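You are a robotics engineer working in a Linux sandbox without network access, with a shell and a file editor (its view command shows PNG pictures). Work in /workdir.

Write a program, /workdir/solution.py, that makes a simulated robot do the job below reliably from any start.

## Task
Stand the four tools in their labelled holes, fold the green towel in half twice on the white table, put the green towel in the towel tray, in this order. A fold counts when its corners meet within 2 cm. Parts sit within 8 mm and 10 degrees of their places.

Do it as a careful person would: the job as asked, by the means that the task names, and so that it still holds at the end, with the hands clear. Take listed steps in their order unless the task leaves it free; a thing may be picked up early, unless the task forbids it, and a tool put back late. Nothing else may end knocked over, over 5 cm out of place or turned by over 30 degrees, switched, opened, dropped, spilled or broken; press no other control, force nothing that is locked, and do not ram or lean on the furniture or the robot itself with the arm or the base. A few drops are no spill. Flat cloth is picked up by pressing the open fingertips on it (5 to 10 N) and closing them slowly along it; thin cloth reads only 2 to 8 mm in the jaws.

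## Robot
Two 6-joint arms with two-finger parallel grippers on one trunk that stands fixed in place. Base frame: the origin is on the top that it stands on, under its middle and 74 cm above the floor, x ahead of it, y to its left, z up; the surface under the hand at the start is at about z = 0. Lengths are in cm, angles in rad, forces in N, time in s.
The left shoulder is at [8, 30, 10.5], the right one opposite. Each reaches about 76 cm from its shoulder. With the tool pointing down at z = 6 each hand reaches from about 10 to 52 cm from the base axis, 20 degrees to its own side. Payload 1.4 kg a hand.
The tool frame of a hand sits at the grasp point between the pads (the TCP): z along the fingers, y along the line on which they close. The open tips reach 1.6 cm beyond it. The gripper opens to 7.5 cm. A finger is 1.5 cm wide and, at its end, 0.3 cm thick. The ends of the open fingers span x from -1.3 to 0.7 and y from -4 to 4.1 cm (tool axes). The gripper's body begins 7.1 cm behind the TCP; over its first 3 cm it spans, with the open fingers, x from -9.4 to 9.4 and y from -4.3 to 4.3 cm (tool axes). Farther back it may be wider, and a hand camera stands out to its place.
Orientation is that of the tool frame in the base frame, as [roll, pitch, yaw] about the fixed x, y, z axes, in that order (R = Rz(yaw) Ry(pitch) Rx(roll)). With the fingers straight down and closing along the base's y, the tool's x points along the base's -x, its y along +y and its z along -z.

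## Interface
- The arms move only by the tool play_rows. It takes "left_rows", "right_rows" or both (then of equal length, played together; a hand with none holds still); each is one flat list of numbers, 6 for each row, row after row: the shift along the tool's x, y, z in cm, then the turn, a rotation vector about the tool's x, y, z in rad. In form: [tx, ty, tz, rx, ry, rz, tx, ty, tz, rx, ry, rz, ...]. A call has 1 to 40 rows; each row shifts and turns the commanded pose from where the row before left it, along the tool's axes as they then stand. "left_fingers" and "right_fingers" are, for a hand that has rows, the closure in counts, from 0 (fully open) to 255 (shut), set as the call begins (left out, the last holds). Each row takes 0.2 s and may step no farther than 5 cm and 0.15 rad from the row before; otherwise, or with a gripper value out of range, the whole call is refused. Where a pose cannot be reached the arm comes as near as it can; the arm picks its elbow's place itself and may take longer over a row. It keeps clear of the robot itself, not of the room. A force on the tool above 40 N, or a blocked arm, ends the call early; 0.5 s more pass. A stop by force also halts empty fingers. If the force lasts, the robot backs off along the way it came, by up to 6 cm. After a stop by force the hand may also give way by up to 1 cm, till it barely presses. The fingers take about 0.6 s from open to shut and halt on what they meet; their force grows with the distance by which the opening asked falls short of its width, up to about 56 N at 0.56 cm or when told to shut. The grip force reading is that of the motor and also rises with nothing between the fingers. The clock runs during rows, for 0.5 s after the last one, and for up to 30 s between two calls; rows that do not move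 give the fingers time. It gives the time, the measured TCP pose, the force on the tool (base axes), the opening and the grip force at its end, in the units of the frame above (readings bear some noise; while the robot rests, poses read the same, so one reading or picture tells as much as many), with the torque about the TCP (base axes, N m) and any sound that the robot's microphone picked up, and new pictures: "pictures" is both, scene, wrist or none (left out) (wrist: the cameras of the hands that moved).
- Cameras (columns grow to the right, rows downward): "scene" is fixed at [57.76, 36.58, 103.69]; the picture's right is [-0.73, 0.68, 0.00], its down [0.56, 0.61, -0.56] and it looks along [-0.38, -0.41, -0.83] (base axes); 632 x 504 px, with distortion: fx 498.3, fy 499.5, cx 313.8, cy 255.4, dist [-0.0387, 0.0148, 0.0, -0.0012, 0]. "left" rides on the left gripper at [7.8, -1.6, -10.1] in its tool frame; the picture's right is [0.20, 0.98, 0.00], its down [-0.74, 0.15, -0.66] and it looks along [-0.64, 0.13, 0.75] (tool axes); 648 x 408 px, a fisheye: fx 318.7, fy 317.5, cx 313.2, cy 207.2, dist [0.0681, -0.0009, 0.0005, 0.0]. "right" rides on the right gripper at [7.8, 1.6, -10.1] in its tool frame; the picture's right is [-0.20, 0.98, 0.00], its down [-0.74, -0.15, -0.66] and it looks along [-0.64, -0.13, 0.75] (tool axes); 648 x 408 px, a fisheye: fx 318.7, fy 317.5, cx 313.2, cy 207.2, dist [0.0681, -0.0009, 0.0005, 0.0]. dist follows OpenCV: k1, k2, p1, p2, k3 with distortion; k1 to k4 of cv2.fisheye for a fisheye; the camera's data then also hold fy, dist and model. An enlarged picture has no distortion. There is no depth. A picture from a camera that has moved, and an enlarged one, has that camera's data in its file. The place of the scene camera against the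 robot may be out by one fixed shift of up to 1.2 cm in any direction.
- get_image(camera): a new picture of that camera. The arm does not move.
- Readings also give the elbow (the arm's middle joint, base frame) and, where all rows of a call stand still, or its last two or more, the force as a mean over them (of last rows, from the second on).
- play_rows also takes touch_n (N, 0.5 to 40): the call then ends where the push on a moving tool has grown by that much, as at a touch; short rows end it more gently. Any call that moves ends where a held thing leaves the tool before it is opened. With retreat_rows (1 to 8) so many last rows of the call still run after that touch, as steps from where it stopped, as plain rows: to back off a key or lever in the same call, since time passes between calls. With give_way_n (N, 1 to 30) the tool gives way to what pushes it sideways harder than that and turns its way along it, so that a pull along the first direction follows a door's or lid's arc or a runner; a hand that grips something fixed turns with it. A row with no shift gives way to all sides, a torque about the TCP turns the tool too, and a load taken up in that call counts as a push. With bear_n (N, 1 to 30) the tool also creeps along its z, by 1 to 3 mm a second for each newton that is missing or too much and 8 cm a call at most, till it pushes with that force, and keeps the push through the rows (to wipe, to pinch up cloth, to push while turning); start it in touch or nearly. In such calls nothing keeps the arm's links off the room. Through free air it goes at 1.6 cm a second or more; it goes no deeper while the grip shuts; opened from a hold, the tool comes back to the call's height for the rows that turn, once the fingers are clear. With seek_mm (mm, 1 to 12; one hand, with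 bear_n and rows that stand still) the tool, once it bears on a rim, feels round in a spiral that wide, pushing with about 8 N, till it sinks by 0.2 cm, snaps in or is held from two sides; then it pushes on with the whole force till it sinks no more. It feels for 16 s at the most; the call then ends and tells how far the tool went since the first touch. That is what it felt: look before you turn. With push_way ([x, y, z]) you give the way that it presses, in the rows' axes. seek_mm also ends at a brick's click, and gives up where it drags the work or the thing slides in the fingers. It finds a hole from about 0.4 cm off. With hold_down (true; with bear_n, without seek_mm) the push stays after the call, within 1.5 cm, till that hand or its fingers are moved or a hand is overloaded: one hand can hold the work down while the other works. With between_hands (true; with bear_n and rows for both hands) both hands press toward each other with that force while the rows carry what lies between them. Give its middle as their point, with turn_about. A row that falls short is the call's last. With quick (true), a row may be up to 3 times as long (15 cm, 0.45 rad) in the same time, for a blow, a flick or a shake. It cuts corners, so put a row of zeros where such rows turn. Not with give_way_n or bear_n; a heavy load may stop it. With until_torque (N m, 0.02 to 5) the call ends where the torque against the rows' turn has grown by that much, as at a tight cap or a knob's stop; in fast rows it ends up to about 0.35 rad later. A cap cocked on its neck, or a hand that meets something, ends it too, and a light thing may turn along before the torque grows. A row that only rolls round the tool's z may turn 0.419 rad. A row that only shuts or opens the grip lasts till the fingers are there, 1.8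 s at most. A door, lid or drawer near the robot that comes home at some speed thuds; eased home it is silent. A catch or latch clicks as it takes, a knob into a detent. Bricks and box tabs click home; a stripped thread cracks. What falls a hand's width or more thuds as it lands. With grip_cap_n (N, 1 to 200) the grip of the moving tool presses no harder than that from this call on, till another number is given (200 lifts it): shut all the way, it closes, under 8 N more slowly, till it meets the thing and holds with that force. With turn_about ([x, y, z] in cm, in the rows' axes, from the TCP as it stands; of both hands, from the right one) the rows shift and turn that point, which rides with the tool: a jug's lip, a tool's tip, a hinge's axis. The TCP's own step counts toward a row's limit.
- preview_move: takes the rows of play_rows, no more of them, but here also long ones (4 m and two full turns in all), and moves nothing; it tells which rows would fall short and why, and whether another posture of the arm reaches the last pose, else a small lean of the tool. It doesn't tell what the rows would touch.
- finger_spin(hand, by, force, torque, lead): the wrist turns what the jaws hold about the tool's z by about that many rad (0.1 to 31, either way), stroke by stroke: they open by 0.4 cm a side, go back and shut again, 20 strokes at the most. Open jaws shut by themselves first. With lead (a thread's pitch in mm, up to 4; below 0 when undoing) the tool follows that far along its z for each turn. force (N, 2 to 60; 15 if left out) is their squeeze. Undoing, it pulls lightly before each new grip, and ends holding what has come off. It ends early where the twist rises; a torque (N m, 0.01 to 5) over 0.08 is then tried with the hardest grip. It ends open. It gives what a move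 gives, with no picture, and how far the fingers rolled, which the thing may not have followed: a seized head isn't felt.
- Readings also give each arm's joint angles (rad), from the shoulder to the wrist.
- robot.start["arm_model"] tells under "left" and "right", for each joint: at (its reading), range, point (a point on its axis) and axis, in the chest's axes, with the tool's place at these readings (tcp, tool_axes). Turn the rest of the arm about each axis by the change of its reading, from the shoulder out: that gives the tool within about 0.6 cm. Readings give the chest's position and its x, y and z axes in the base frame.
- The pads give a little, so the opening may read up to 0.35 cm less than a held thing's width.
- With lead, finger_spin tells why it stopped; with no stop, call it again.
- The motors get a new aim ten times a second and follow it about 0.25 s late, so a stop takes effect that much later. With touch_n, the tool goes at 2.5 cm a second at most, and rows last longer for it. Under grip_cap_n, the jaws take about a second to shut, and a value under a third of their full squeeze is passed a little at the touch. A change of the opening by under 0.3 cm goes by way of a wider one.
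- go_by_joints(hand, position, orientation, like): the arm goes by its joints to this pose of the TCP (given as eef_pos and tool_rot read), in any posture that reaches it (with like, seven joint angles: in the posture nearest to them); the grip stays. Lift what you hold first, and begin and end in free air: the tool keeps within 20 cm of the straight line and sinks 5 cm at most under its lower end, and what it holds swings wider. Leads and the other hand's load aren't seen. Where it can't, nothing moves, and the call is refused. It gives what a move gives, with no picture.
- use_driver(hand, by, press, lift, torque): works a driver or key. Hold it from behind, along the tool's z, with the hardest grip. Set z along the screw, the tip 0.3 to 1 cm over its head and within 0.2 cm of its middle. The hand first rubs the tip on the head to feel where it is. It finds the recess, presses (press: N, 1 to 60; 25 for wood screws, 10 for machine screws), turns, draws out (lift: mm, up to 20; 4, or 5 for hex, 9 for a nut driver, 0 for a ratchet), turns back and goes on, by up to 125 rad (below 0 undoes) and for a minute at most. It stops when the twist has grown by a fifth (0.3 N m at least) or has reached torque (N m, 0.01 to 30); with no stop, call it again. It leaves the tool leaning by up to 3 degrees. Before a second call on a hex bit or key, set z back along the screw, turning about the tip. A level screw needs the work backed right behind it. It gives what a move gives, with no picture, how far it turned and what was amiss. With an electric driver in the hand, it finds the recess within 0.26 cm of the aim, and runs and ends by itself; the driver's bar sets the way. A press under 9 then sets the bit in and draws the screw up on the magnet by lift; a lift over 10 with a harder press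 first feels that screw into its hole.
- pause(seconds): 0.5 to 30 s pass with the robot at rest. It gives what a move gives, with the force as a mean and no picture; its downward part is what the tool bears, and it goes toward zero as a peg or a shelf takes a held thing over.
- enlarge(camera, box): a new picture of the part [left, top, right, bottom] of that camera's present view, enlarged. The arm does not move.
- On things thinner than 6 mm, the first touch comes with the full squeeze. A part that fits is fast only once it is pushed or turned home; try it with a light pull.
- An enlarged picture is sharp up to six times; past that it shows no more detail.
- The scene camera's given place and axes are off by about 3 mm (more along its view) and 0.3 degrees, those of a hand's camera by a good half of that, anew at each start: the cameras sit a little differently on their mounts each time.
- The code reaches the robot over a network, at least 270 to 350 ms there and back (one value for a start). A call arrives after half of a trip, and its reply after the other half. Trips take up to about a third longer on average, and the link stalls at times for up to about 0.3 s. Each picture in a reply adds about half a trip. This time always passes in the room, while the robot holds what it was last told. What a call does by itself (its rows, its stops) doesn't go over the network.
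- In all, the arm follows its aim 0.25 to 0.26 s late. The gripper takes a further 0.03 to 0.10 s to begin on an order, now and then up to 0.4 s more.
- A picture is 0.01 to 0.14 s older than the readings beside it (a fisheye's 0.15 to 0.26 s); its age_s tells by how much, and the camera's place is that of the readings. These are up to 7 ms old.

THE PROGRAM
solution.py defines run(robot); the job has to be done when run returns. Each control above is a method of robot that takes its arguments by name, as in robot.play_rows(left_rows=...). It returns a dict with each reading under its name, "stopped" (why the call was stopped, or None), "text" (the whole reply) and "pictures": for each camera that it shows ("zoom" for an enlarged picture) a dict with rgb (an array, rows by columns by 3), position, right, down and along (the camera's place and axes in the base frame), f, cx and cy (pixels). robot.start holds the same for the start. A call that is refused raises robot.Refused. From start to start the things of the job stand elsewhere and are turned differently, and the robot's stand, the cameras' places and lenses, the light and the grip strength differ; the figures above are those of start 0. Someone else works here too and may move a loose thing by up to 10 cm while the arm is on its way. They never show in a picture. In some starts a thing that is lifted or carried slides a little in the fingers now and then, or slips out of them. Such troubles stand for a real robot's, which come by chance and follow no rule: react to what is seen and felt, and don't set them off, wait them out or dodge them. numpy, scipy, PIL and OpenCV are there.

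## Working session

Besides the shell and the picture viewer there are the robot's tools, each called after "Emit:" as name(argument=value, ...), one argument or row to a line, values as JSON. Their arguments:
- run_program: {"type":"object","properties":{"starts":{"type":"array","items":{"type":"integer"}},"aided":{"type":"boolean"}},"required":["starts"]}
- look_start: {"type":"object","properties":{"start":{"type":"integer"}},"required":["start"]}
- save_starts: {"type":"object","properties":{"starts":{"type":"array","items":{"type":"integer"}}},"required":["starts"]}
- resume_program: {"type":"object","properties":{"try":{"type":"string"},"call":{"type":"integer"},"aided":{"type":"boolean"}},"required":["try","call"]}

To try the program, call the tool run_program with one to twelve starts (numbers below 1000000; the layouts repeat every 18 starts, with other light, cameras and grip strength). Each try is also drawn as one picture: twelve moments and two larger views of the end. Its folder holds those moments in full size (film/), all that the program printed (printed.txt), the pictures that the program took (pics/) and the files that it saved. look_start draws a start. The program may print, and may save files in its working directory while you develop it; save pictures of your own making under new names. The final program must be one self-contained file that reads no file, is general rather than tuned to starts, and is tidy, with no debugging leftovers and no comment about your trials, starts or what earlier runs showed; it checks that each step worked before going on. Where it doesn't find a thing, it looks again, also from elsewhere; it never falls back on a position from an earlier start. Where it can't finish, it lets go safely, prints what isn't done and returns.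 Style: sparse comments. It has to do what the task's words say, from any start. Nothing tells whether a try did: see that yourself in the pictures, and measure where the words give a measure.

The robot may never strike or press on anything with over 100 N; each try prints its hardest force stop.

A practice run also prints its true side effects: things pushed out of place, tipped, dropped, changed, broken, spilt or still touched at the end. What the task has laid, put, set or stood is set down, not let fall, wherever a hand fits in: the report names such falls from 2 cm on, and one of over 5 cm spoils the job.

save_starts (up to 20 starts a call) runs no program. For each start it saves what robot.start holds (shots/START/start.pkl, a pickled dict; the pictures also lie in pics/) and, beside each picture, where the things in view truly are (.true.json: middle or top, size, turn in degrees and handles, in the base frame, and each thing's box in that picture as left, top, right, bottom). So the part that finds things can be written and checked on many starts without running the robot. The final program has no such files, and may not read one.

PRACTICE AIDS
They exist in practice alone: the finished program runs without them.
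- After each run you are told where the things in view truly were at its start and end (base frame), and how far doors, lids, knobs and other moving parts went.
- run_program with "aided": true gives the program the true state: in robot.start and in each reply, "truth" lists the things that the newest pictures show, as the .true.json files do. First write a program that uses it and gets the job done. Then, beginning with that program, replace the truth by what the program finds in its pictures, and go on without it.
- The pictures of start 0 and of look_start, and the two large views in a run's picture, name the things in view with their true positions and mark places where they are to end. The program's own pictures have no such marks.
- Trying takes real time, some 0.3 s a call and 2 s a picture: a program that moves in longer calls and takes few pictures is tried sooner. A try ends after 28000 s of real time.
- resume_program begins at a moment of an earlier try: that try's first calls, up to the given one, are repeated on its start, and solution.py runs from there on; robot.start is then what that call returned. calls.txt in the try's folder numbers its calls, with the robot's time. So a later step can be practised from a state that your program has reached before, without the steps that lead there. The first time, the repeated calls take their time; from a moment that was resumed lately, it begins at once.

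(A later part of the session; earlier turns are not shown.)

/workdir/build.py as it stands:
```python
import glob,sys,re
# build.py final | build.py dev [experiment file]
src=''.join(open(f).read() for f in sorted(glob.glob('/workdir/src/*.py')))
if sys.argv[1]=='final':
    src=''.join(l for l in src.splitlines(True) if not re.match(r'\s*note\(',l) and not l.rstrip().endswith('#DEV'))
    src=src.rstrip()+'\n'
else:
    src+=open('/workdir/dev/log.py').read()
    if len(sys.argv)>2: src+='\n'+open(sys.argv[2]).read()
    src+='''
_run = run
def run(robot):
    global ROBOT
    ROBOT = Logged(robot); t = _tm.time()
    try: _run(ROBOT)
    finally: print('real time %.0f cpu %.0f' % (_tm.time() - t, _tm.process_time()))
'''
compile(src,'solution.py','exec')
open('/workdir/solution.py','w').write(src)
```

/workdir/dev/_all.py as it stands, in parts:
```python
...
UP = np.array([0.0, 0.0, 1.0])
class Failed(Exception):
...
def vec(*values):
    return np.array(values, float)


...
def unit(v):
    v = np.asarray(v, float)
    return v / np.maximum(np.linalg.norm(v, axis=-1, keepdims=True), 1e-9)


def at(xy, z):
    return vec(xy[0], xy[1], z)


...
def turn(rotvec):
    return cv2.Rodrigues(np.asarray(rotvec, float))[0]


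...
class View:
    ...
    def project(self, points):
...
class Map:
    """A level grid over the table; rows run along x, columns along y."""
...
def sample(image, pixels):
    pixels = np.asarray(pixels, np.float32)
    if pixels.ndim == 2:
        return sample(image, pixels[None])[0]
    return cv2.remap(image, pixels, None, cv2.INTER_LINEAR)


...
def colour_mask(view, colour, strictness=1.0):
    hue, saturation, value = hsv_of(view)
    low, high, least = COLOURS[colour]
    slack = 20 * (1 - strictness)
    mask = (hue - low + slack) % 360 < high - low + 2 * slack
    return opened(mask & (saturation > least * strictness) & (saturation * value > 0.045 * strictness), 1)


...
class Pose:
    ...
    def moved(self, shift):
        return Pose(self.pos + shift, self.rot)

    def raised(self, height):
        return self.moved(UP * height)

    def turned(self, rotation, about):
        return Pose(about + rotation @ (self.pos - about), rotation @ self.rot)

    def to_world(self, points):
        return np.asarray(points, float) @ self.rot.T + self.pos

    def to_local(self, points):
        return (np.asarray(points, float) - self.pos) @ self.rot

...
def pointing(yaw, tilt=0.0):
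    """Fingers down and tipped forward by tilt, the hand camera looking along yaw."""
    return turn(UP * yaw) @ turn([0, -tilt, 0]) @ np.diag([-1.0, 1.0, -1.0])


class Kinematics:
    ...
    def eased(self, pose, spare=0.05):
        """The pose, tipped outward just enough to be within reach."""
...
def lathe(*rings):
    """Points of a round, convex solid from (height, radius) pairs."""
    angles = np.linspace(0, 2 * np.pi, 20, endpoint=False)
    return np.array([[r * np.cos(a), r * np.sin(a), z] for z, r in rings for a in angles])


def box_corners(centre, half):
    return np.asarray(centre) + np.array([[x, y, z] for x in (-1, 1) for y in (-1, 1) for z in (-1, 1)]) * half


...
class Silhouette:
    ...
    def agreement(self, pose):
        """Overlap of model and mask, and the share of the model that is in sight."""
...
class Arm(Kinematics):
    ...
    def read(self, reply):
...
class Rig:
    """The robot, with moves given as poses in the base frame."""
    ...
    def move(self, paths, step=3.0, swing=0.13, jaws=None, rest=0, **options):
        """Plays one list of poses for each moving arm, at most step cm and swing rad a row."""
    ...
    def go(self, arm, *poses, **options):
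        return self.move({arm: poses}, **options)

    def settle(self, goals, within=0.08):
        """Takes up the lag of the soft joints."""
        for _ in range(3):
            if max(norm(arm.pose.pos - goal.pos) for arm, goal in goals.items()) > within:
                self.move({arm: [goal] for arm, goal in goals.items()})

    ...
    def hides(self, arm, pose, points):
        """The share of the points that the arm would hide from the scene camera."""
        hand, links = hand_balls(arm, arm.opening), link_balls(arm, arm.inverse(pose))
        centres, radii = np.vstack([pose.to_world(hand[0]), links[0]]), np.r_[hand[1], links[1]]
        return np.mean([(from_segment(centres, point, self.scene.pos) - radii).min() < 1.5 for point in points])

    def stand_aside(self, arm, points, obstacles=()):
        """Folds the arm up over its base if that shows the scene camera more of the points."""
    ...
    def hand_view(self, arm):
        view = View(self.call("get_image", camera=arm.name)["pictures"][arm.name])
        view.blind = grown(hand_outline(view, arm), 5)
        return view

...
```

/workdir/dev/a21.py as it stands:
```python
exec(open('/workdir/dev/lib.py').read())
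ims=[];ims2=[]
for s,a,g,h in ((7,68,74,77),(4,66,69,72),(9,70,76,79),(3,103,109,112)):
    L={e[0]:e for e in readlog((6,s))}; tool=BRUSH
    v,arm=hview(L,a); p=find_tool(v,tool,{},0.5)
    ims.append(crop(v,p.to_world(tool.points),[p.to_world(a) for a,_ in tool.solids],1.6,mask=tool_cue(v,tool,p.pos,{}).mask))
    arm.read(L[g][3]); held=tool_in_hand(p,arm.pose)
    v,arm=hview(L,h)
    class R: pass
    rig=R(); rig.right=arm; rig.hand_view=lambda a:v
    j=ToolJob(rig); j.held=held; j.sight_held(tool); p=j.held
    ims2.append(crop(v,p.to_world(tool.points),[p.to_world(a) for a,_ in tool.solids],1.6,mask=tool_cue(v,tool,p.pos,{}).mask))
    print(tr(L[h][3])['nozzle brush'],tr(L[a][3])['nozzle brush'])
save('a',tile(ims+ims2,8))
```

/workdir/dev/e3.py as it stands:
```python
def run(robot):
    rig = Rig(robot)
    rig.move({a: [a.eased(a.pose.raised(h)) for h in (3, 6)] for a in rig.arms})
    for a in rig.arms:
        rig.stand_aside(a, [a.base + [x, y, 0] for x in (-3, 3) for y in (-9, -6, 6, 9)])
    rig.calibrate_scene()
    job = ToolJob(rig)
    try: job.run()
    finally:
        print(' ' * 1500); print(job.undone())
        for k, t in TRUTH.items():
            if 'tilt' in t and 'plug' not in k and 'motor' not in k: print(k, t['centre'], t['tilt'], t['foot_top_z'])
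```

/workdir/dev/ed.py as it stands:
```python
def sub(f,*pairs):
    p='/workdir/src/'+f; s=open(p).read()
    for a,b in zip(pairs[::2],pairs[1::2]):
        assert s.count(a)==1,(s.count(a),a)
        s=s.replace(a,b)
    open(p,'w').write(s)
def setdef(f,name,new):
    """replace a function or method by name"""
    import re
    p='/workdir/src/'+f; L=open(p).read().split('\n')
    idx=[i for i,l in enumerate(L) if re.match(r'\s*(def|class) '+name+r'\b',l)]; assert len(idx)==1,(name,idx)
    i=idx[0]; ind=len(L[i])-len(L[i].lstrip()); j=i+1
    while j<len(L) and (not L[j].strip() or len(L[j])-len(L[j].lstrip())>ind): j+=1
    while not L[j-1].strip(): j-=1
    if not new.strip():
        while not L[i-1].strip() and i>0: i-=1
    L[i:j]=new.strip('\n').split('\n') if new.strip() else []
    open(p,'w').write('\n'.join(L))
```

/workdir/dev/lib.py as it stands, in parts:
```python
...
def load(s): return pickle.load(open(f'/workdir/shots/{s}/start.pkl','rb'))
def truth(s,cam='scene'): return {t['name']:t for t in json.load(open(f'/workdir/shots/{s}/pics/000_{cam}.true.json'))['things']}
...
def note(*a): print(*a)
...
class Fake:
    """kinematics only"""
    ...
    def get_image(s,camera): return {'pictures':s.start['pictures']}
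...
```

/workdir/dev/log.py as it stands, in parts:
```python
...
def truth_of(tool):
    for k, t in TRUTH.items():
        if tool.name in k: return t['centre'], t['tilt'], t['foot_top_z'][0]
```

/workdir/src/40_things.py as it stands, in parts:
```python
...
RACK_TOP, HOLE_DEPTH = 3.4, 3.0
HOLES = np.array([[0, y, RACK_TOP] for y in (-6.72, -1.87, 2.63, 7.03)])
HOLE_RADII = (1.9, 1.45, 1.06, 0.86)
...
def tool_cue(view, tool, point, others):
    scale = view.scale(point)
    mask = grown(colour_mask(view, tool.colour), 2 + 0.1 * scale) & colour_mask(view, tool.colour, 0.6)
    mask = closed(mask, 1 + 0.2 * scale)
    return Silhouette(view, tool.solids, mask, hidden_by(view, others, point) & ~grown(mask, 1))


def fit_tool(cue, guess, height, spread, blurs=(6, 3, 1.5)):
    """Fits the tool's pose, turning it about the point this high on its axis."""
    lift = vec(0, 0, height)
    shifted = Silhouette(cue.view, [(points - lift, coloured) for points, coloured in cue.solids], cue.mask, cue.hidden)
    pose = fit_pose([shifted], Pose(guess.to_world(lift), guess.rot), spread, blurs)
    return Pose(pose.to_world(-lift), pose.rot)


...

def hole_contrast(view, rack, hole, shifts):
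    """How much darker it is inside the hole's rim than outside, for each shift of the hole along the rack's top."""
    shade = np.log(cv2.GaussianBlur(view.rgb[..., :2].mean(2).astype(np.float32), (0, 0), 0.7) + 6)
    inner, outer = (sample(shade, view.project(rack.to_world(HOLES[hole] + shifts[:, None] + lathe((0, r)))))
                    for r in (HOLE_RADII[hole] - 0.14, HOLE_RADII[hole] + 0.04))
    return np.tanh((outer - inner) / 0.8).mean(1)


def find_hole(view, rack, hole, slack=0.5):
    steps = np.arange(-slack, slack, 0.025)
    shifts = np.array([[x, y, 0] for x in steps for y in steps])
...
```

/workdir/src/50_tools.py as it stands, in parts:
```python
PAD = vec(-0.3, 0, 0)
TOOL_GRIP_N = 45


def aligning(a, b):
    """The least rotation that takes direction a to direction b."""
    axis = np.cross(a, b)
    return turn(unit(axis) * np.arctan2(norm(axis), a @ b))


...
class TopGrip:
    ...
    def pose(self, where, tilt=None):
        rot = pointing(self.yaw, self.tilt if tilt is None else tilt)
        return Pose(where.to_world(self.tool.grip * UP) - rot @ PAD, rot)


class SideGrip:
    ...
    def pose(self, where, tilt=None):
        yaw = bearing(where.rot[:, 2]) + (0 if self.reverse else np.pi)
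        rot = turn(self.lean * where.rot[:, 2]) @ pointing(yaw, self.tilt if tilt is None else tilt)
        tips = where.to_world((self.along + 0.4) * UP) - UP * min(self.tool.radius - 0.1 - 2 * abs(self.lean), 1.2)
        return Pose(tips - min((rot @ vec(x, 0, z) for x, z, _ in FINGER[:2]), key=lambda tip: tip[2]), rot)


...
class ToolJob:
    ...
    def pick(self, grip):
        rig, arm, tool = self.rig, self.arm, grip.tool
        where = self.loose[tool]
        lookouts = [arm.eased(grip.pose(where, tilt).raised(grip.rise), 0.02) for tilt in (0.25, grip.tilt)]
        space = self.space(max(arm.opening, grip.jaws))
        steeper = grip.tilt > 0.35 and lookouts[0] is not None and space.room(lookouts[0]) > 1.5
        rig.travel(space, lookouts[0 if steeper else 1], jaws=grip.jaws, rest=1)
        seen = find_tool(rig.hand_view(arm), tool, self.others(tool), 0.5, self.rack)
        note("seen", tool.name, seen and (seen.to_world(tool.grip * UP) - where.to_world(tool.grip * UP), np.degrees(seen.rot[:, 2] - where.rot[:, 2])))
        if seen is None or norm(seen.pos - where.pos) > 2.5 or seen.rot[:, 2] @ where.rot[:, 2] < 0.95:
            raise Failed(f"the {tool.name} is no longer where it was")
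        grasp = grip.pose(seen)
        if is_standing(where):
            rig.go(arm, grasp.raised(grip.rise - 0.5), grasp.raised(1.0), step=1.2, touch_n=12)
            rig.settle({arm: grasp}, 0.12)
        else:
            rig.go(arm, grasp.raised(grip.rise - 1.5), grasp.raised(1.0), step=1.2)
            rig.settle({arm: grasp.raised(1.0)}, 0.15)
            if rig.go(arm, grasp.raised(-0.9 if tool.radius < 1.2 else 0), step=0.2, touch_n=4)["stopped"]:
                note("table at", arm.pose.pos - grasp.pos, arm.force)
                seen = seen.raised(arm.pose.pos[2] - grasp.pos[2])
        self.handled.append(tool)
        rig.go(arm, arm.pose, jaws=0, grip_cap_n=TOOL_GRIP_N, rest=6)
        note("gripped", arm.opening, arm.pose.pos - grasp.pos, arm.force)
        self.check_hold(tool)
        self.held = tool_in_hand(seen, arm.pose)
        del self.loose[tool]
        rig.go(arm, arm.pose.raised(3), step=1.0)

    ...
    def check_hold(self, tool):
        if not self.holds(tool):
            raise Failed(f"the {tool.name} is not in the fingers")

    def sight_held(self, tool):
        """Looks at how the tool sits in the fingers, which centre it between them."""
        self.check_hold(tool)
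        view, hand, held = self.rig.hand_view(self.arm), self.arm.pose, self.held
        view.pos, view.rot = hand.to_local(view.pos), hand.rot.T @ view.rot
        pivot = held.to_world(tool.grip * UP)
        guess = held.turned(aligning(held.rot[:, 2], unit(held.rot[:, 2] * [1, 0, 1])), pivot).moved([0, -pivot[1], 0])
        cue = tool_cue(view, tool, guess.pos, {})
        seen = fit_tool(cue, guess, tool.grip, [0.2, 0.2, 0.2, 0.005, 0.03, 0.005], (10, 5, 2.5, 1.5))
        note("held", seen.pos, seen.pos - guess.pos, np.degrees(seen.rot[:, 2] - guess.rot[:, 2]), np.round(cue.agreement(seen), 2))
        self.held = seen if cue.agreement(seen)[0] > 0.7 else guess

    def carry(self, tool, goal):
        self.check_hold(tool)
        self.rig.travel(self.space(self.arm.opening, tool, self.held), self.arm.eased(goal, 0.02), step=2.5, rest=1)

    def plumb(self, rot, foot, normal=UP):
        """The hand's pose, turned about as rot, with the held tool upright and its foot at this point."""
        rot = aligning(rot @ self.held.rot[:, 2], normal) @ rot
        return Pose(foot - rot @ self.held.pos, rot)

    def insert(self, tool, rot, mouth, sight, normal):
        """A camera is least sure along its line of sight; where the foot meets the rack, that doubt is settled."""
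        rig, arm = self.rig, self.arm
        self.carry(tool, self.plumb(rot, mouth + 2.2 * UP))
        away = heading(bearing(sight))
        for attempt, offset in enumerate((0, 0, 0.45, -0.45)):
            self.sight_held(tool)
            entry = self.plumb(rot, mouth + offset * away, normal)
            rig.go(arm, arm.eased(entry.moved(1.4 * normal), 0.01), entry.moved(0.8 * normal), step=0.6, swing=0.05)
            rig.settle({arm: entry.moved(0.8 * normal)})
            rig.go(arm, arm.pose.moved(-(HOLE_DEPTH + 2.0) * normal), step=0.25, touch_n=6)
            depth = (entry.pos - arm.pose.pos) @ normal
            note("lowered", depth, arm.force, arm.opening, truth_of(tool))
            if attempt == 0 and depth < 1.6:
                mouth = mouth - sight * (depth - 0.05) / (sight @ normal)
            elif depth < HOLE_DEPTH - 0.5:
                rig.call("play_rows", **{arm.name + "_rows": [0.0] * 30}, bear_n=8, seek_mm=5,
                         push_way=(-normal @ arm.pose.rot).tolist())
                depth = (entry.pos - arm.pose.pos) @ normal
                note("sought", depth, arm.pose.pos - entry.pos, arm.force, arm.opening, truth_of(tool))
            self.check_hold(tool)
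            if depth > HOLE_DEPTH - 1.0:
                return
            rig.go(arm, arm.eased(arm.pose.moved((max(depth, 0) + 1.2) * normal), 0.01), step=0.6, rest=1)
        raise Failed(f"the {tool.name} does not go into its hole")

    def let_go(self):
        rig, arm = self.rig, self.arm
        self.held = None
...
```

View /workdir/v/a.png

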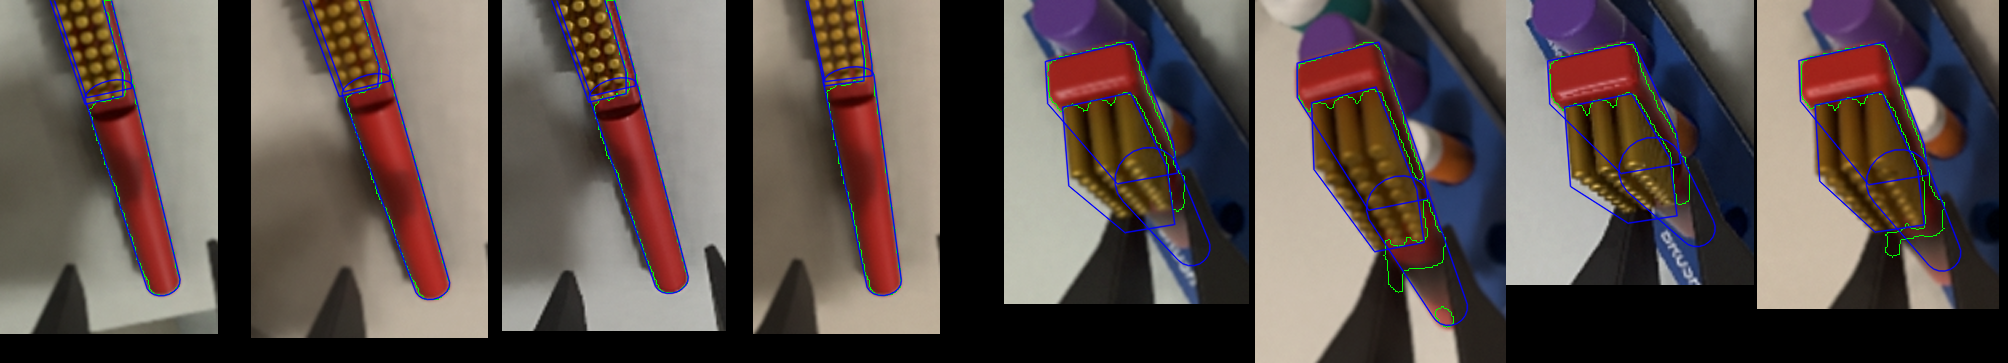

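```bash
cd /workdir; python3 - <<'E'
exec(open('dev/ed.py').read())
setdef('40_things.py','hole_contrast','''
def hole_contrast(view, rack, hole, shifts):
    """How much darker it is inside the hole's rim than outside, for each shift of the hole along the rack's top."""
    shade = np.log(cv2.GaussianBlur(view.rgb[..., :2].mean(2).astype(np.float32), (0, 0), 0.7) + 6)
    inner, outer = (view.project(rack.to_world(HOLES[hole] + shifts[:, None] + lathe((0, radius))))
                    for radius in (HOLE_RADII[hole] - 0.14, HOLE_RADII[hole] + 0.04))
    in_sight = sample(colour_mask(view, "blue").astype(np.float32), outer)
    steps = np.tanh((sample(shade, outer) - sample(shade, inner)) / 0.8)
    return (steps * in_sight).mean(1) / np.maximum(in_sight.mean(1), 0.5)
''')
setdef('50_tools.py','sight_held','''
    def sight_held(self, tool):
        """Looks at how the tool sits in the fingers, which centre it between them."""
        self.check_hold(tool)
        view, hand, held = self.rig.hand_view(self.arm), self.arm.pose, self.held
        slanted = held.rot[2, 2] > -0.8
        pinch = held.to_local(vec(0, 0, 1) if slanted else PAD)[2]
        pivot = held.to_world(pinch * UP)
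        guess = held.turned(aligning(held.rot[:, 2], unit(held.rot[:, 2] * [1, 0, 1])), pivot).moved([0, -pivot[1], 0])
        view.pos, view.rot = guess.to_local(hand.to_local(view.pos)), guess.rot.T @ hand.rot.T @ view.rot
        cue = tool_cue(view, tool, np.zeros(3), {})
        spread = [0, 0.15, 0.2, 0, 0.03, 0.05] if slanted else [0.2, 0.2, 0.2, 0.015, 0.015, 0]
        seen = fit_tool(cue, Pose(np.zeros(3), np.eye(3)), pinch, spread, (10, 5, 2.5, 1.5))
        note("held", guess.pos, seen.pos, np.degrees(seen.rot[:2, 2]), np.round(cue.agreement(seen), 2))
        self.held = Pose(guess.to_world(seen.pos), guess.rot @ seen.rot) if cue.agreement(seen)[0] > 0.6 else guess
''')
setdef('50_tools.py','insert','''
    def insert(self, tool, rot, mouth, sight, normal):
        """A camera is least sure along its line of sight; where the foot meets the rack, that doubt is settled."""
        rig, arm = self.rig, self.arm
        self.carry(tool, self.plumb(rot, mouth + 2.2 * UP))
        across = unit(rot[:, 1] * [1, 1, 0])
        for attempt, (ahead, aside) in enumerate(HOLE_SEARCH):
            if attempt % 6 < 2:
                self.sight_held(tool)
            entry = self.plumb(rot, mouth + ahead * np.cross(across, UP) + aside * across, normal)
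            if attempt == 0:
                rig.go(arm, arm.eased(entry.moved(1.5 * normal), 0.01), entry.moved(0.8 * normal), step=0.6, swing=0.05)
            rig.settle({arm: entry.moved(0.8 * normal)})
            rig.go(arm, arm.pose.moved(-(HOLE_DEPTH + 2.5) * normal), step=0.3, touch_n=8)
            depth = (entry.pos - arm.pose.pos) @ normal
            note("lowered", depth, arm.force, arm.opening, truth_of(tool))
            if attempt == 0 and depth < 1.6:
                mouth = mouth - sight * depth / (sight @ normal)
            elif 0.7 < depth < HOLE_DEPTH - 0.5:
                rig.go(arm, arm.pose, rest=10, bear_n=8, push_way=(-normal @ arm.pose.rot).tolist())
                depth = (entry.pos - arm.pose.pos) @ normal
                note("pushed", depth, arm.pose.pos - entry.pos, arm.force, arm.opening, truth_of(tool))
            self.check_hold(tool)
            if depth > HOLE_DEPTH - 1.0:
                return
            rig.go(arm, arm.eased(arm.pose.moved((max(depth, 0) + 0.9) * normal), 0.01), step=0.6, rest=1)
        raise Failed(f"the {tool.name} does not go into its hole")
''')
sub('50_tools.py','TOOL_GRIP_N = 45\n','''TOOL_GRIP_N = 45
HOLE_SEARCH = [(0, 0), (0, 0), (-0.35, 0), (0.35, 0), (0, 0.3), (0, -0.3), (-0.7, 0), (0.7, 0),
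               (-0.4, 0.35), (0.4, -0.35), (0.4, 0.35), (-0.4, -0.35), (-1.05, 0), (1.05, 0)]
''','grasp.raised(-0.9 if tool.radius < 1.2 else 0)','grasp.raised(-2.0 if tool.radius < 1.2 else 0)')
E
python3 dev/a21.py | grep held
cat dev/e2.py
```

```text
held [-4.24  0.    4.67] [ 0.33  0.12 -0.4 ] [-3.37 -0.08] [0.8  0.66]
held [-4.9   0.    4.24] [ 0.39 -0.01 -0.07] [-3.78 -0.13] [0.67 0.62]
held [-4.49  0.    4.43] [ 0.35  0.01 -0.38] [-3.54 -0.12] [0.8  0.68]
held [-4.33  0.    4.8 ] [ 0.22  0.07 -0.23] [-2.15 -0.04] [0.73 0.67]
def run(robot):
    rig = Rig(robot); R, L = rig.right, rig.left; d = np.radians
    t0=_tm.time()
    def st(s,a=R): note(s, a.pose.pos, a.force, a.opening, towel_truth(), '%.0f'%(_tm.time()-t0))
    rig.go(R, R.pose.raised(3), Pose([24,-45,19], pointing(d(-20),d(20))), Pose([30,-19,16], pointing(d(20),d(10))))
    st('over'); rig.hand_view(R)
    g = Pose([29.5,-18.5,2.3], pointing(d(20),d(0)))
    rig.go(R, g.raised(6), jaws=5)
    rig.go(R, g, step=1); st('down')
    r=rig.go(R, R.pose, rest=5, bear_n=6); st('bear'); print(r['text'][-300:])
    rig.hand_view(R)
    rig.go(R, R.pose, rest=7, bear_n=6, jaws=0); st('shut')
    rig.hand_view(R)
    rig.go(R, R.pose.raised(10), step=2, rest=2); st('lift')
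    rig.zoom(box_corners([30,-10,8], [12,18,8]))
    rig.go(R, Pose([32,-12,28], pointing(d(35),d(35))), Pose([32,-12,48], pointing(d(35),d(80))), step=2, rest=5); st('hang')
    rig.zoom(box_corners([32,-12,25], [8,12,25]))
    rig.hand_view(R)
    rig.go(L, Pose([30,20,22], pointing(d(-60),d(45))),Pose([24,12,25], pointing(d(-70),d(65))))
    rig.hand_view(L); st('look')
    rig.go(R, Pose([32,-12,48], pointing(d(100),d(80))), rest=5); st('hang')
    rig.zoom(box_corners([32,-12,25], [8,12,25])); rig.hand_view(L)
    rig.go(R, Pose([32,-2,42], pointing(d(50),d(70))),Pose([32,-12,22], pointing(d(50),d(30))),Pose([32,-28,4], pointing(d(50),d(0))),step=2); st('laid')
    rig.zoom(box_corners([32,-12,3], [18,22,3]))
```

```bash
cd /workdir/dev; cat > a22.py <<'E'
from lib import *
import lib
lib.note=lambda *a:0
pts=[at(p,0) for p in Map([18,-50],[50,6],3.0).xy.reshape(-1,2)]
for s in sorted(map(int,os.listdir('/workdir/shots'))):
    rig=Rig(Fake(load(s))); rig.move({a: [a.eased(a.pose.raised(h)) for h in (3, 6)] for a in rig.arms})
    for a in rig.arms: rig.stand_aside(a,pts)
    T=truth(s); t=T.get('towel tray') or truth(s,'left').get('towel tray')
    c=Pose(t['centre'],turn(UP*np.radians(t['yaw']))).to_world(box_corners([0,0,0],[10.75,13.25,0]))
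    print(s,rig.scene.pos.round(0),[(round(rig.hides(a,a.pose,pts),2),round(a.joints[0],1)) for a in rig.arms],'tray ymin %.1f at x %.0f'%(c[:,1].min(),c[c[:,1].argmin(),0]))
a=rig.right
for z in (0,10,20,25,30,35,42,52):
    print(z,[ (r,(lambda p:p and round(np.degrees(np.arccos(-p.rot[2,2]))))(a.eased(Pose(a.base+[r,0,z+1.6],pointing(0))))) for r in (12,16,20,25,30,40,45,50,55,60)])
E
python3 a22.py | sed 's/np.float64//g'; ls /workdir/runs/004_start1/pics /workdir/runs/003_start4/pics | grep zoom
```

```text
0 [ 58.  37. 104.] [((0.0), (-0.0)), ((0.0), (-1.0))] tray ymin 7.8 at x 16
1 [ 91. -27.  94.] [((0.0), (-0.0)), ((0.0), (-1.0))] tray ymin 11.5 at x 16
2 [22. 63. 97.] [((0.0), (0.6)), ((0.0), (-0.6))] tray ymin 9.9 at x 44
3 [ 68. -51. 104.] [((0.0), (-0.0)), ((0.0), (0.0))] tray ymin 8.4 at x 40
4 [126. -22. 106.] [((0.0), (-0.0)), ((0.0), (-1.0))] tray ymin 5.0 at x 43
5 [ 91. -45.  87.] [((0.0), (-0.0)), ((0.0), (0.0))] tray ymin 9.0 at x 21
6 [102. -11.  81.] [((0.0), (-0.0)), ((0.0), (-1.0))] tray ymin 9.0 at x 20
7 [ 99. -33.  82.] [((0.0), (-0.0)), ((0.0), (-1.0))] tray ymin 9.2 at x 15
8 [111.  20. 118.] [((0.0), (-0.0)), ((0.0), (0.0))] tray ymin 10.3 at x 21
9 [15. 60. 99.] [((0.0), (0.6)), ((0.0), (-0.6))] tray ymin 5.8 at x 45
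10 [24. 64. 95.] [((0.0), (0.6)), ((0.0), (-0.6))] tray ymin 5.8 at x 43
11 [ 90. -40.  90.] [((0.0), (-0.0)), ((0.0), (0.0))] tray ymin 9.9 at x 15
12 [93.  2. 90.] [((0.0), (-0.0)), ((0.0), (-1.0))] tray ymin 5.3 at x 19
13 [102. -24.  81.] [((0.0), (-0.0)), ((0.0), (-0.0))] tray ymin 11.7 at x 40
14 [103. -12.  78.] [((0.0), (-0.0)), ((0.0), (-1.0))] tray ymin 5.4 at x 23
15 [56. 59. 88.] [((0.0), (-0.0)), ((0.0), (0.0))] tray ymin 7.7 at x 39
16 [96.  4. 85.] [((0.0), (-0.0)), ((0.0), (-1.0))] tray ymin 5.2 at x 44
17 [67. 35. 99.] [((0.0), (-0.0)), ((0.0), (-0.0))] tray ymin 6.6 at x 15
0 [(12, 0), (16, 0), (20, 0), (25, 0), (30, 0), (40, 0), (45, 0), (50, 8), (55, 20), (60, 32)]
10 [(12, 0), (16, 0), (20, 0), (25, 0), (30, 0), (40, 4), (45, 10), (50, 18), (55, 30), (60, 40)]
20 [(12, 28), (16, 20), (20, 16), (25, 14), (30, 14), (40, 20), (45, 26), (50, 32), (55, 42), (60, 52)]
25 [(12, 40), (16, 32), (20, 28), (25, 26), (30, 24), (40, 28), (45, 34), (50, 42), (55, 50), (60, 58)]
30 [(12, 50), (16, 44), (20, 40), (25, 36), (30, 34), (40, 38), (45, 44), (50, 50), (55, 58), (60, 66)]
35 [(12, 58), (16, 54), (20, 50), (25, 46), (30, 44), (40, 48), (45, 54), (50, 60), (55, 66), (60, 74)]
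42 [(12, None), (16, 66), (20, 62), (25, 60), (30, 58), (40, 64), (45, 68), (50, 74), (55, 80), (60, 88)]
52 [(12, None), (16, None), (20, 82), (25, 80), (30, 82), (40, 86), (45, 90), (50, 94), (55, 102), (60, None)]
004_zoom.json
004_zoom.png
007_zoom.json
007_zoom.png
011_zoom.json
011_zoom.png
014_zoom.json
014_zoom.png
018_zoom.json
018_zoom.png
021_zoom.json
021_zoom.png
012_zoom.json
012_zoom.png
015_zoom.json
015_zoom.png
021_zoom.json
021_zoom.png
025_zoom.json
025_zoom.png
```

Emit:
resume_program(
  try="006_start4",
  call=76,
  aided=true,
)

```text
start 4: the program crashed; ended at 162 s after 0 calls; force stops 0; side effects: none; picture: runs/007_start4/film.png
truly, at the start (base frame, cm): plate cleaner bottle middle [26.1, -28.1, 5.8], turned 116.0 degrees; bed glue tube middle [33.8, -38.1, 4.6], turned 105.0 degrees; nozzle needle tube middle [26.3, -47.2, 3.7], turned 93.0 degrees; nozzle brush middle [32.8, -53.0, 1.0], turned -110.0 degrees; green towel middle [26.6, -9.2, 1.6], its own corners [[21.3, -13.7, 0.1], [30.3, -19.5, 1.0], [28.5, 3.7, 0.1], [23.9, 1.1, 0.1]], 24% lying open; white table top [15.5, -14.0, 0.0], turned -90.0 degrees; tray top [30.0, 16.4, 0.4], turned 87.0 degrees; red motor plug middle [35.3, 43.8, 0.6], turned -180.0 degrees; towel tray middle [30.0, 16.4, 1.3], turned 87.0 degrees; blue motor plug middle [40.0, 48.8, 0.6], turned -180.0 degrees; green motor plug middle [25.9, 44.8, 0.6], turned -180.0 degrees; yellow motor plug middle [30.6, 49.8, 0.6], turned -180.0 degrees
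truly, at the end (base frame, cm): plate cleaner bottle middle [15.6, -53.2, 6.2], turned 45.0 degrees; bed glue tube middle [15.5, -48.3, 5.0], turned 55.0 degrees; nozzle needle tube middle [15.6, -43.8, 4.1], turned 63.0 degrees; nozzle brush middle [15.4, -39.3, 6.9], turned -17.0 degrees; green towel middle [26.6, -9.2, 1.6], its own corners [[21.3, -13.7, 0.1], [30.3, -19.5, 1.0], [28.5, 3.7, 0.1], [23.9, 1.1, 0.1]], 24% lying open; white table top [15.5, -14.0, 0.0], turned -90.0 degrees; tray top [30.0, 16.4, 0.4], turned 87.0 degrees; towel tray middle [30.0, 16.4, 1.3], turned 87.0 degrees; green motor plug middle [25.9, 44.8, 0.6], turned -180.0 degrees; red motor plug middle [35.3, 43.8, 0.6], turned -180.0 degrees; yellow motor plug middle [30.6, 49.8, 0.6], turned -180.0 degrees; blue motor plug middle [40.0, 48.8, 0.6], turned -180.0 degrees
real time 0 cpu 0
Traceback (most recent call last):
  File "solution.py", line 1378, in run
    try: _run(ROBOT)
         ~~~~^^^^^^^
  File "solution.py", line 1355, in run
    rig = dev_setup(robot); L, R = rig.arms; H = Hands(rig, RACK_DEV)
  File "solution.py", line 1346, in dev_setup
    rig = Rig(robot)
  File "solution.py", line 529, in __init__
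    self.scene = View(robot.start["pictures"]["scene"])
                      ~~~~~~~~~~~~~~~~~~~~~~~^^^^^^^^^
KeyError: 'scene'
```

```bash
cd /workdir; python3 - <<'E'
s=open('dev/log.py').read()
s=s.replace('''def dev_setup(robot):
    rig = Rig(robot)
''','''def dev_setup(robot):
    if 'scene' not in robot.start['pictures']: robot.start['pictures'] = robot.get_image(camera='scene')['pictures']
    rig = Rig(robot)
''').replace('''        rig.stand_aside(a, [a.base''','''        if a.opening > 1.5: rig.stand_aside(a, [a.base''')
open('dev/log.py','w').write(s)
E
python3 build.py dev dev/e4.py
```

```text
(no output)
```

Emit:
resume_program(
  try="006_start4",
  call=76,
  aided=true,
)

```text
start 4: the program crashed; ended at 317 s after 63 calls; force stops 0; side effects: none; picture: runs/008_start4/film.png
truly, at the start (base frame, cm): plate cleaner bottle middle [26.1, -28.1, 5.8], turned 116.0 degrees; bed glue tube middle [33.8, -38.1, 4.6], turned 105.0 degrees; nozzle needle tube middle [26.3, -47.2, 3.7], turned 93.0 degrees; nozzle brush middle [32.8, -53.0, 1.0], turned -110.0 degrees; green towel middle [26.6, -9.2, 1.6], its own corners [[21.3, -13.7, 0.1], [30.3, -19.5, 1.0], [28.5, 3.7, 0.1], [23.9, 1.1, 0.1]], 24% lying open; white table top [15.5, -14.0, 0.0], turned -90.0 degrees; tray top [30.0, 16.4, 0.4], turned 87.0 degrees; red motor plug middle [35.3, 43.8, 0.6], turned -180.0 degrees; towel tray middle [30.0, 16.4, 1.3], turned 87.0 degrees; blue motor plug middle [40.0, 48.8, 0.6], turned -180.0 degrees; green motor plug middle [25.9, 44.8, 0.6], turned -180.0 degrees; yellow motor plug middle [30.6, 49.8, 0.6], turned -180.0 degrees
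truly, at the end (base frame, cm): plate cleaner bottle middle [15.6, -53.2, 6.2], turned 45.0 degrees; bed glue tube middle [15.5, -48.3, 5.0], turned 55.0 degrees; nozzle needle tube middle [15.6, -43.8, 4.1], turned 63.0 degrees; nozzle brush middle [15.4, -39.3, 6.9], turned -17.0 degrees; green towel middle [37.2, -29.6, 0.8], its own corners [[27.2, -21.1, 0.1], [44.8, -14.0, 0.1], [34.2, -30.6, 0.2], [36.4, -50.3, 1.7]], 46% lying open; white table top [15.5, -14.0, 0.0], turned -90.0 degrees; tray top [30.0, 16.4, 0.4], turned 87.0 degrees; towel tray middle [30.0, 16.4, 1.3], turned 87.0 degrees; green motor plug middle [25.9, 44.8, 0.6], turned -180.0 degrees; red motor plug middle [35.3, 43.8, 0.6], turned -180.0 degrees; yellow motor plug middle [30.6, 49.8, 0.6], turned -180.0 degrees; blue motor plug middle [40.0, 48.8, 0.6], turned -180.0 degrees
 236s] match [0.3 0.2] 0.919
[39 242s] touch right [-0.33 -0.13  0.42] [-0.9 -0.3 -1. ]
[41 251s] pinched right 0.27 [-0.18 -0.24  0.27] [0.72 0.37 7.14] ([[33.5, -18.0, 0.1], [35.2, -14.7, 1.2], [41.8, -52.4, 0.1], [43.1, -33.3, 0.3]], 0.37, 4.5)
[42 258s] carried [(array([35.62, -2.08, 50.18]), 0.19, array([0.63, 0.22, 1.09]))] ([[37.9, -2.7, 24.9], [35.6, -1.7, 50.9], [36.9, 5.4, 13.0], [39.5, -7.6, 4.2]], 0.14, 50.9)
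[43 267s] carried [(array([ 35.82, -51.26,   1.28]), 0.19, array([-3.5,  2.6, -0.3]))] ([[32.9, -29.4, 1.2], [36.2, -52.1, 0.5], [31.9, -16.0, 0.3], [35.8, -13.2, 0.4]], 0.4, 3.8)
[45 270s] carried [(array([ 35.89, -51.36,   6.81]), 2.98, array([-0.4,  0.8, -1.3]))] ([[32.8, -29.4, 1.2], [35.1, -52.7, 0.4], [31.9, -15.9, 0.3], [35.8, -13.1, 0.4]], 0.41, 3.8)
[45 270s] route 0 0 0 1.024
[48 274s] 485.52 [(array([ 21.13, -29.51]), 108), (array([ 34.74, -52.6 ]), 87), (array([ 45.23, -20.43]), 90), (array([ 35.75, -13.39]), 99)]
[48 274s] route 0 0 0 2.048
[50 280s] match [-0.1  0.4] 0.964
[55 287s] touch right [0.08 0.06 0.29] [0.7 0.6 1. ]
[55 287s] match [-0.1  0.4] 0.964
[57 296s] pinched right 0.23 [ 0.19 -0.08  0.18] [0.96 0.26 7.27] ([[32.8, -29.4, 1.1], [35.3, -52.4, 0.5], [31.9, -15.4, 0.2], [36.4, -14.1, 0.1]], 0.41, 3.6)
[58 303s] carried [(array([35.76, -1.94, 50.21]), 0.21, array([-0.02, -0.76, -1.79]))] ([[31.3, 0.1, 12.3], [44.6, -5.3, 5.9], [37.3, 1.9, 27.2], [35.5, -0.3, 49.9]], 0.14, 51.2)
[59 311s] carried [(array([ 35.66, -51.14,   0.95]), 0.21, array([ 2.3, -1.5,  0.3]))] ([[27.2, -21.0, 0.1], [44.8, -14.0, 0.1], [34.2, -30.6, 0.2], [37.4, -50.1, 0.5]], 0.46, 3.1)
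[61 314s] carried [(array([ 35.7 , -51.31,   6.43]), 3.01, array([-1. ,  0.6, -1.1]))] ([[27.2, -21.1, 0.1], [44.8, -14.0, 0.1], [34.2, -30.6, 0.2], [36.4, -50.3, 1.7]], 0.46, 2.8)
[61 314s] route 0 0 0 0.07
[63 316s] match [2.5 1.2] 0.564
real time 307 cpu 2
Traceback (most recent call last):
  File "solution.py", line 1379, in run
    try: _run(ROBOT)
         ~~~~^^^^^^^
  File "solution.py", line 1366, in run
    H.pinch(R, s, a.inset(2.2)); H.pinch(L, s, c.inset(2.2))
    ~~~~~~~^^^^^^^^^^^^^^^^^^^^
  File "solution.py", line 1275, in pinch
    raise Failed("the towel is no longer as it was")
<run_path>.Failed: the towel is no longer as it was
```

```bash
cd /workdir; grep -v route runs/008_start4/printed.txt | sed 's/array//g' | cut -c1-250 | head -30; ls runs/008_start4/pics/*.png
```

```text
[3 168s] scene shift [ 0.32 -0.03  0.32] [True, True]
[5 168s] 294.76 [(([ 29.69, -19.53]), 86), (([33.6 ,  4.54]), 95), (([22.27,  1.27]), 101), (([ 16.41, -10.89]), 136)]
[7 177s] match [1. 1.] 0.916
[12 183s] touch right [-0.16 -0.36  1.88] [-0.4 -0.6  0.5]
[12 183s] match [0. 0.] 0.921
[18 190s] touch right [-0.16 -0.13  2.46] [-3.  -4.2 -2.2]
[20 199s] pinched right 0.29 [0.03 0.09 0.79] [1.43 1.93 7.51] ([[21.3, -13.7, 0.1], [30.3, -19.5, 1.0], [29.2, 4.0, 0.1], [23.9, 1.3, 0.1]], 0.23, 5.8)
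[21 206s] carried [(([35.67, -1.28, 49.73]), 0.29, ([-0.68, -0.41, -1.86]))] ([[34.7, -7.3, 5.8], [38.2, -0.3, 11.9], [41.2, 1.4, 49.2], [40.9, -3.2, 30.7]], 0.08, 51.3)
[22 214s] carried [(([ 34.95, -51.26,   1.2 ]), 0.29, ([-2.4,  2.6,  0.8]))] ([[33.5, -17.9, 0.2], [35.6, -14.6, 0.1], [42.2, -52.6, 0.1], [42.2, -33.3, 0.2]], 0.36, 5.0)
[24 218s] carried [(([ 35.25, -51.47,   6.56]), 3.0, ([ 1.5, -0.8,  0.1]))] ([[33.5, -17.9, 0.1], [35.8, -14.5, 0.3], [42.2, -52.5, 0.1], [42.3, -33.4, 0.2]], 0.37, 4.9)
[27 221s] 456.48 [(([ 34.4 , -53.61]), 112), (([ 42.14, -52.18]), 92), (([ 42.11, -33.35]), 97), (([ 35.58, -14.77]), 97), (([ 29.15, -15.64]), 129), (([ 21.85, -23.38]), 95)]
[29 227s] match [-0.7 -0.2] 0.926
[34 236s] touch right [-0.04 -0.    0.53] [2.5 1.3 1.2]
[34 236s] match [0.3 0.2] 0.919
[39 242s] touch right [-0.33 -0.13  0.42] [-0.9 -0.3 -1. ]
[41 251s] pinched right 0.27 [-0.18 -0.24  0.27] [0.72 0.37 7.14] ([[33.5, -18.0, 0.1], [35.2, -14.7, 1.2], [41.8, -52.4, 0.1], [43.1, -33.3, 0.3]], 0.37, 4.5)
[42 258s] carried [(([35.62, -2.08, 50.18]), 0.19, ([0.63, 0.22, 1.09]))] ([[37.9, -2.7, 24.9], [35.6, -1.7, 50.9], [36.9, 5.4, 13.0], [39.5, -7.6, 4.2]], 0.14, 50.9)
[43 267s] carried [(([ 35.82, -51.26,   1.28]), 0.19, ([-3.5,  2.6, -0.3]))] ([[32.9, -29.4, 1.2], [36.2, -52.1, 0.5], [31.9, -16.0, 0.3], [35.8, -13.2, 0.4]], 0.4, 3.8)
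[45 270s] carried [(([ 35.89, -51.36,   6.81]), 2.98, ([-0.4,  0.8, -1.3]))] ([[32.8, -29.4, 1.2], [35.1, -52.7, 0.4], [31.9, -15.9, 0.3], [35.8, -13.1, 0.4]], 0.41, 3.8)
[48 274s] 485.52 [(([ 21.13, -29.51]), 108), (([ 34.74, -52.6 ]), 87), (([ 45.23, -20.43]), 90), (([ 35.75, -13.39]), 99)]
[50 280s] match [-0.1  0.4] 0.964
[55 287s] touch right [0.08 0.06 0.29] [0.7 0.6 1. ]
[55 287s] match [-0.1  0.4] 0.964
[57 296s] pinched right 0.23 [ 0.19 -0.08  0.18] [0.96 0.26 7.27] ([[32.8, -29.4, 1.1], [35.3, -52.4, 0.5], [31.9, -15.4, 0.2], [36.4, -14.1, 0.1]], 0.41, 3.6)
[58 303s] carried [(([35.76, -1.94, 50.21]), 0.21, ([-0.02, -0.76, -1.79]))] ([[31.3, 0.1, 12.3], [44.6, -5.3, 5.9], [37.3, 1.9, 27.2], [35.5, -0.3, 49.9]], 0.14, 51.2)
[59 311s] carried [(([ 35.66, -51.14,   0.95]), 0.21, ([ 2.3, -1.5,  0.3]))] ([[27.2, -21.0, 0.1], [44.8, -14.0, 0.1], [34.2, -30.6, 0.2], [37.4, -50.1, 0.5]], 0.46, 3.1)
[61 314s] carried [(([ 35.7 , -51.31,   6.43]), 3.01, ([-1. ,  0.6, -1.1]))] ([[27.2, -21.1, 0.1], [44.8, -14.0, 0.1], [34.2, -30.6, 0.2], [36.4, -50.3, 1.7]], 0.46, 2.8)
[63 316s] match [2.5 1.2] 0.564
real time 307 cpu 2
Traceback (most recent call last):
runs/008_start4/pics/100_scene.png
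runs/008_start4/pics/102_scene.png
runs/008_start4/pics/103_zoom.png
runs/008_start4/pics/104_zoom.png
runs/008_start4/pics/106_right.png
runs/008_start4/pics/129_zoom.png
runs/008_start4/pics/130_zoom.png
runs/008_start4/pics/133_right.png
runs/008_start4/pics/154_zoom.png
runs/008_start4/pics/155_zoom.png
runs/008_start4/pics/157_right.png
runs/008_start4/pics/172_right.png
```

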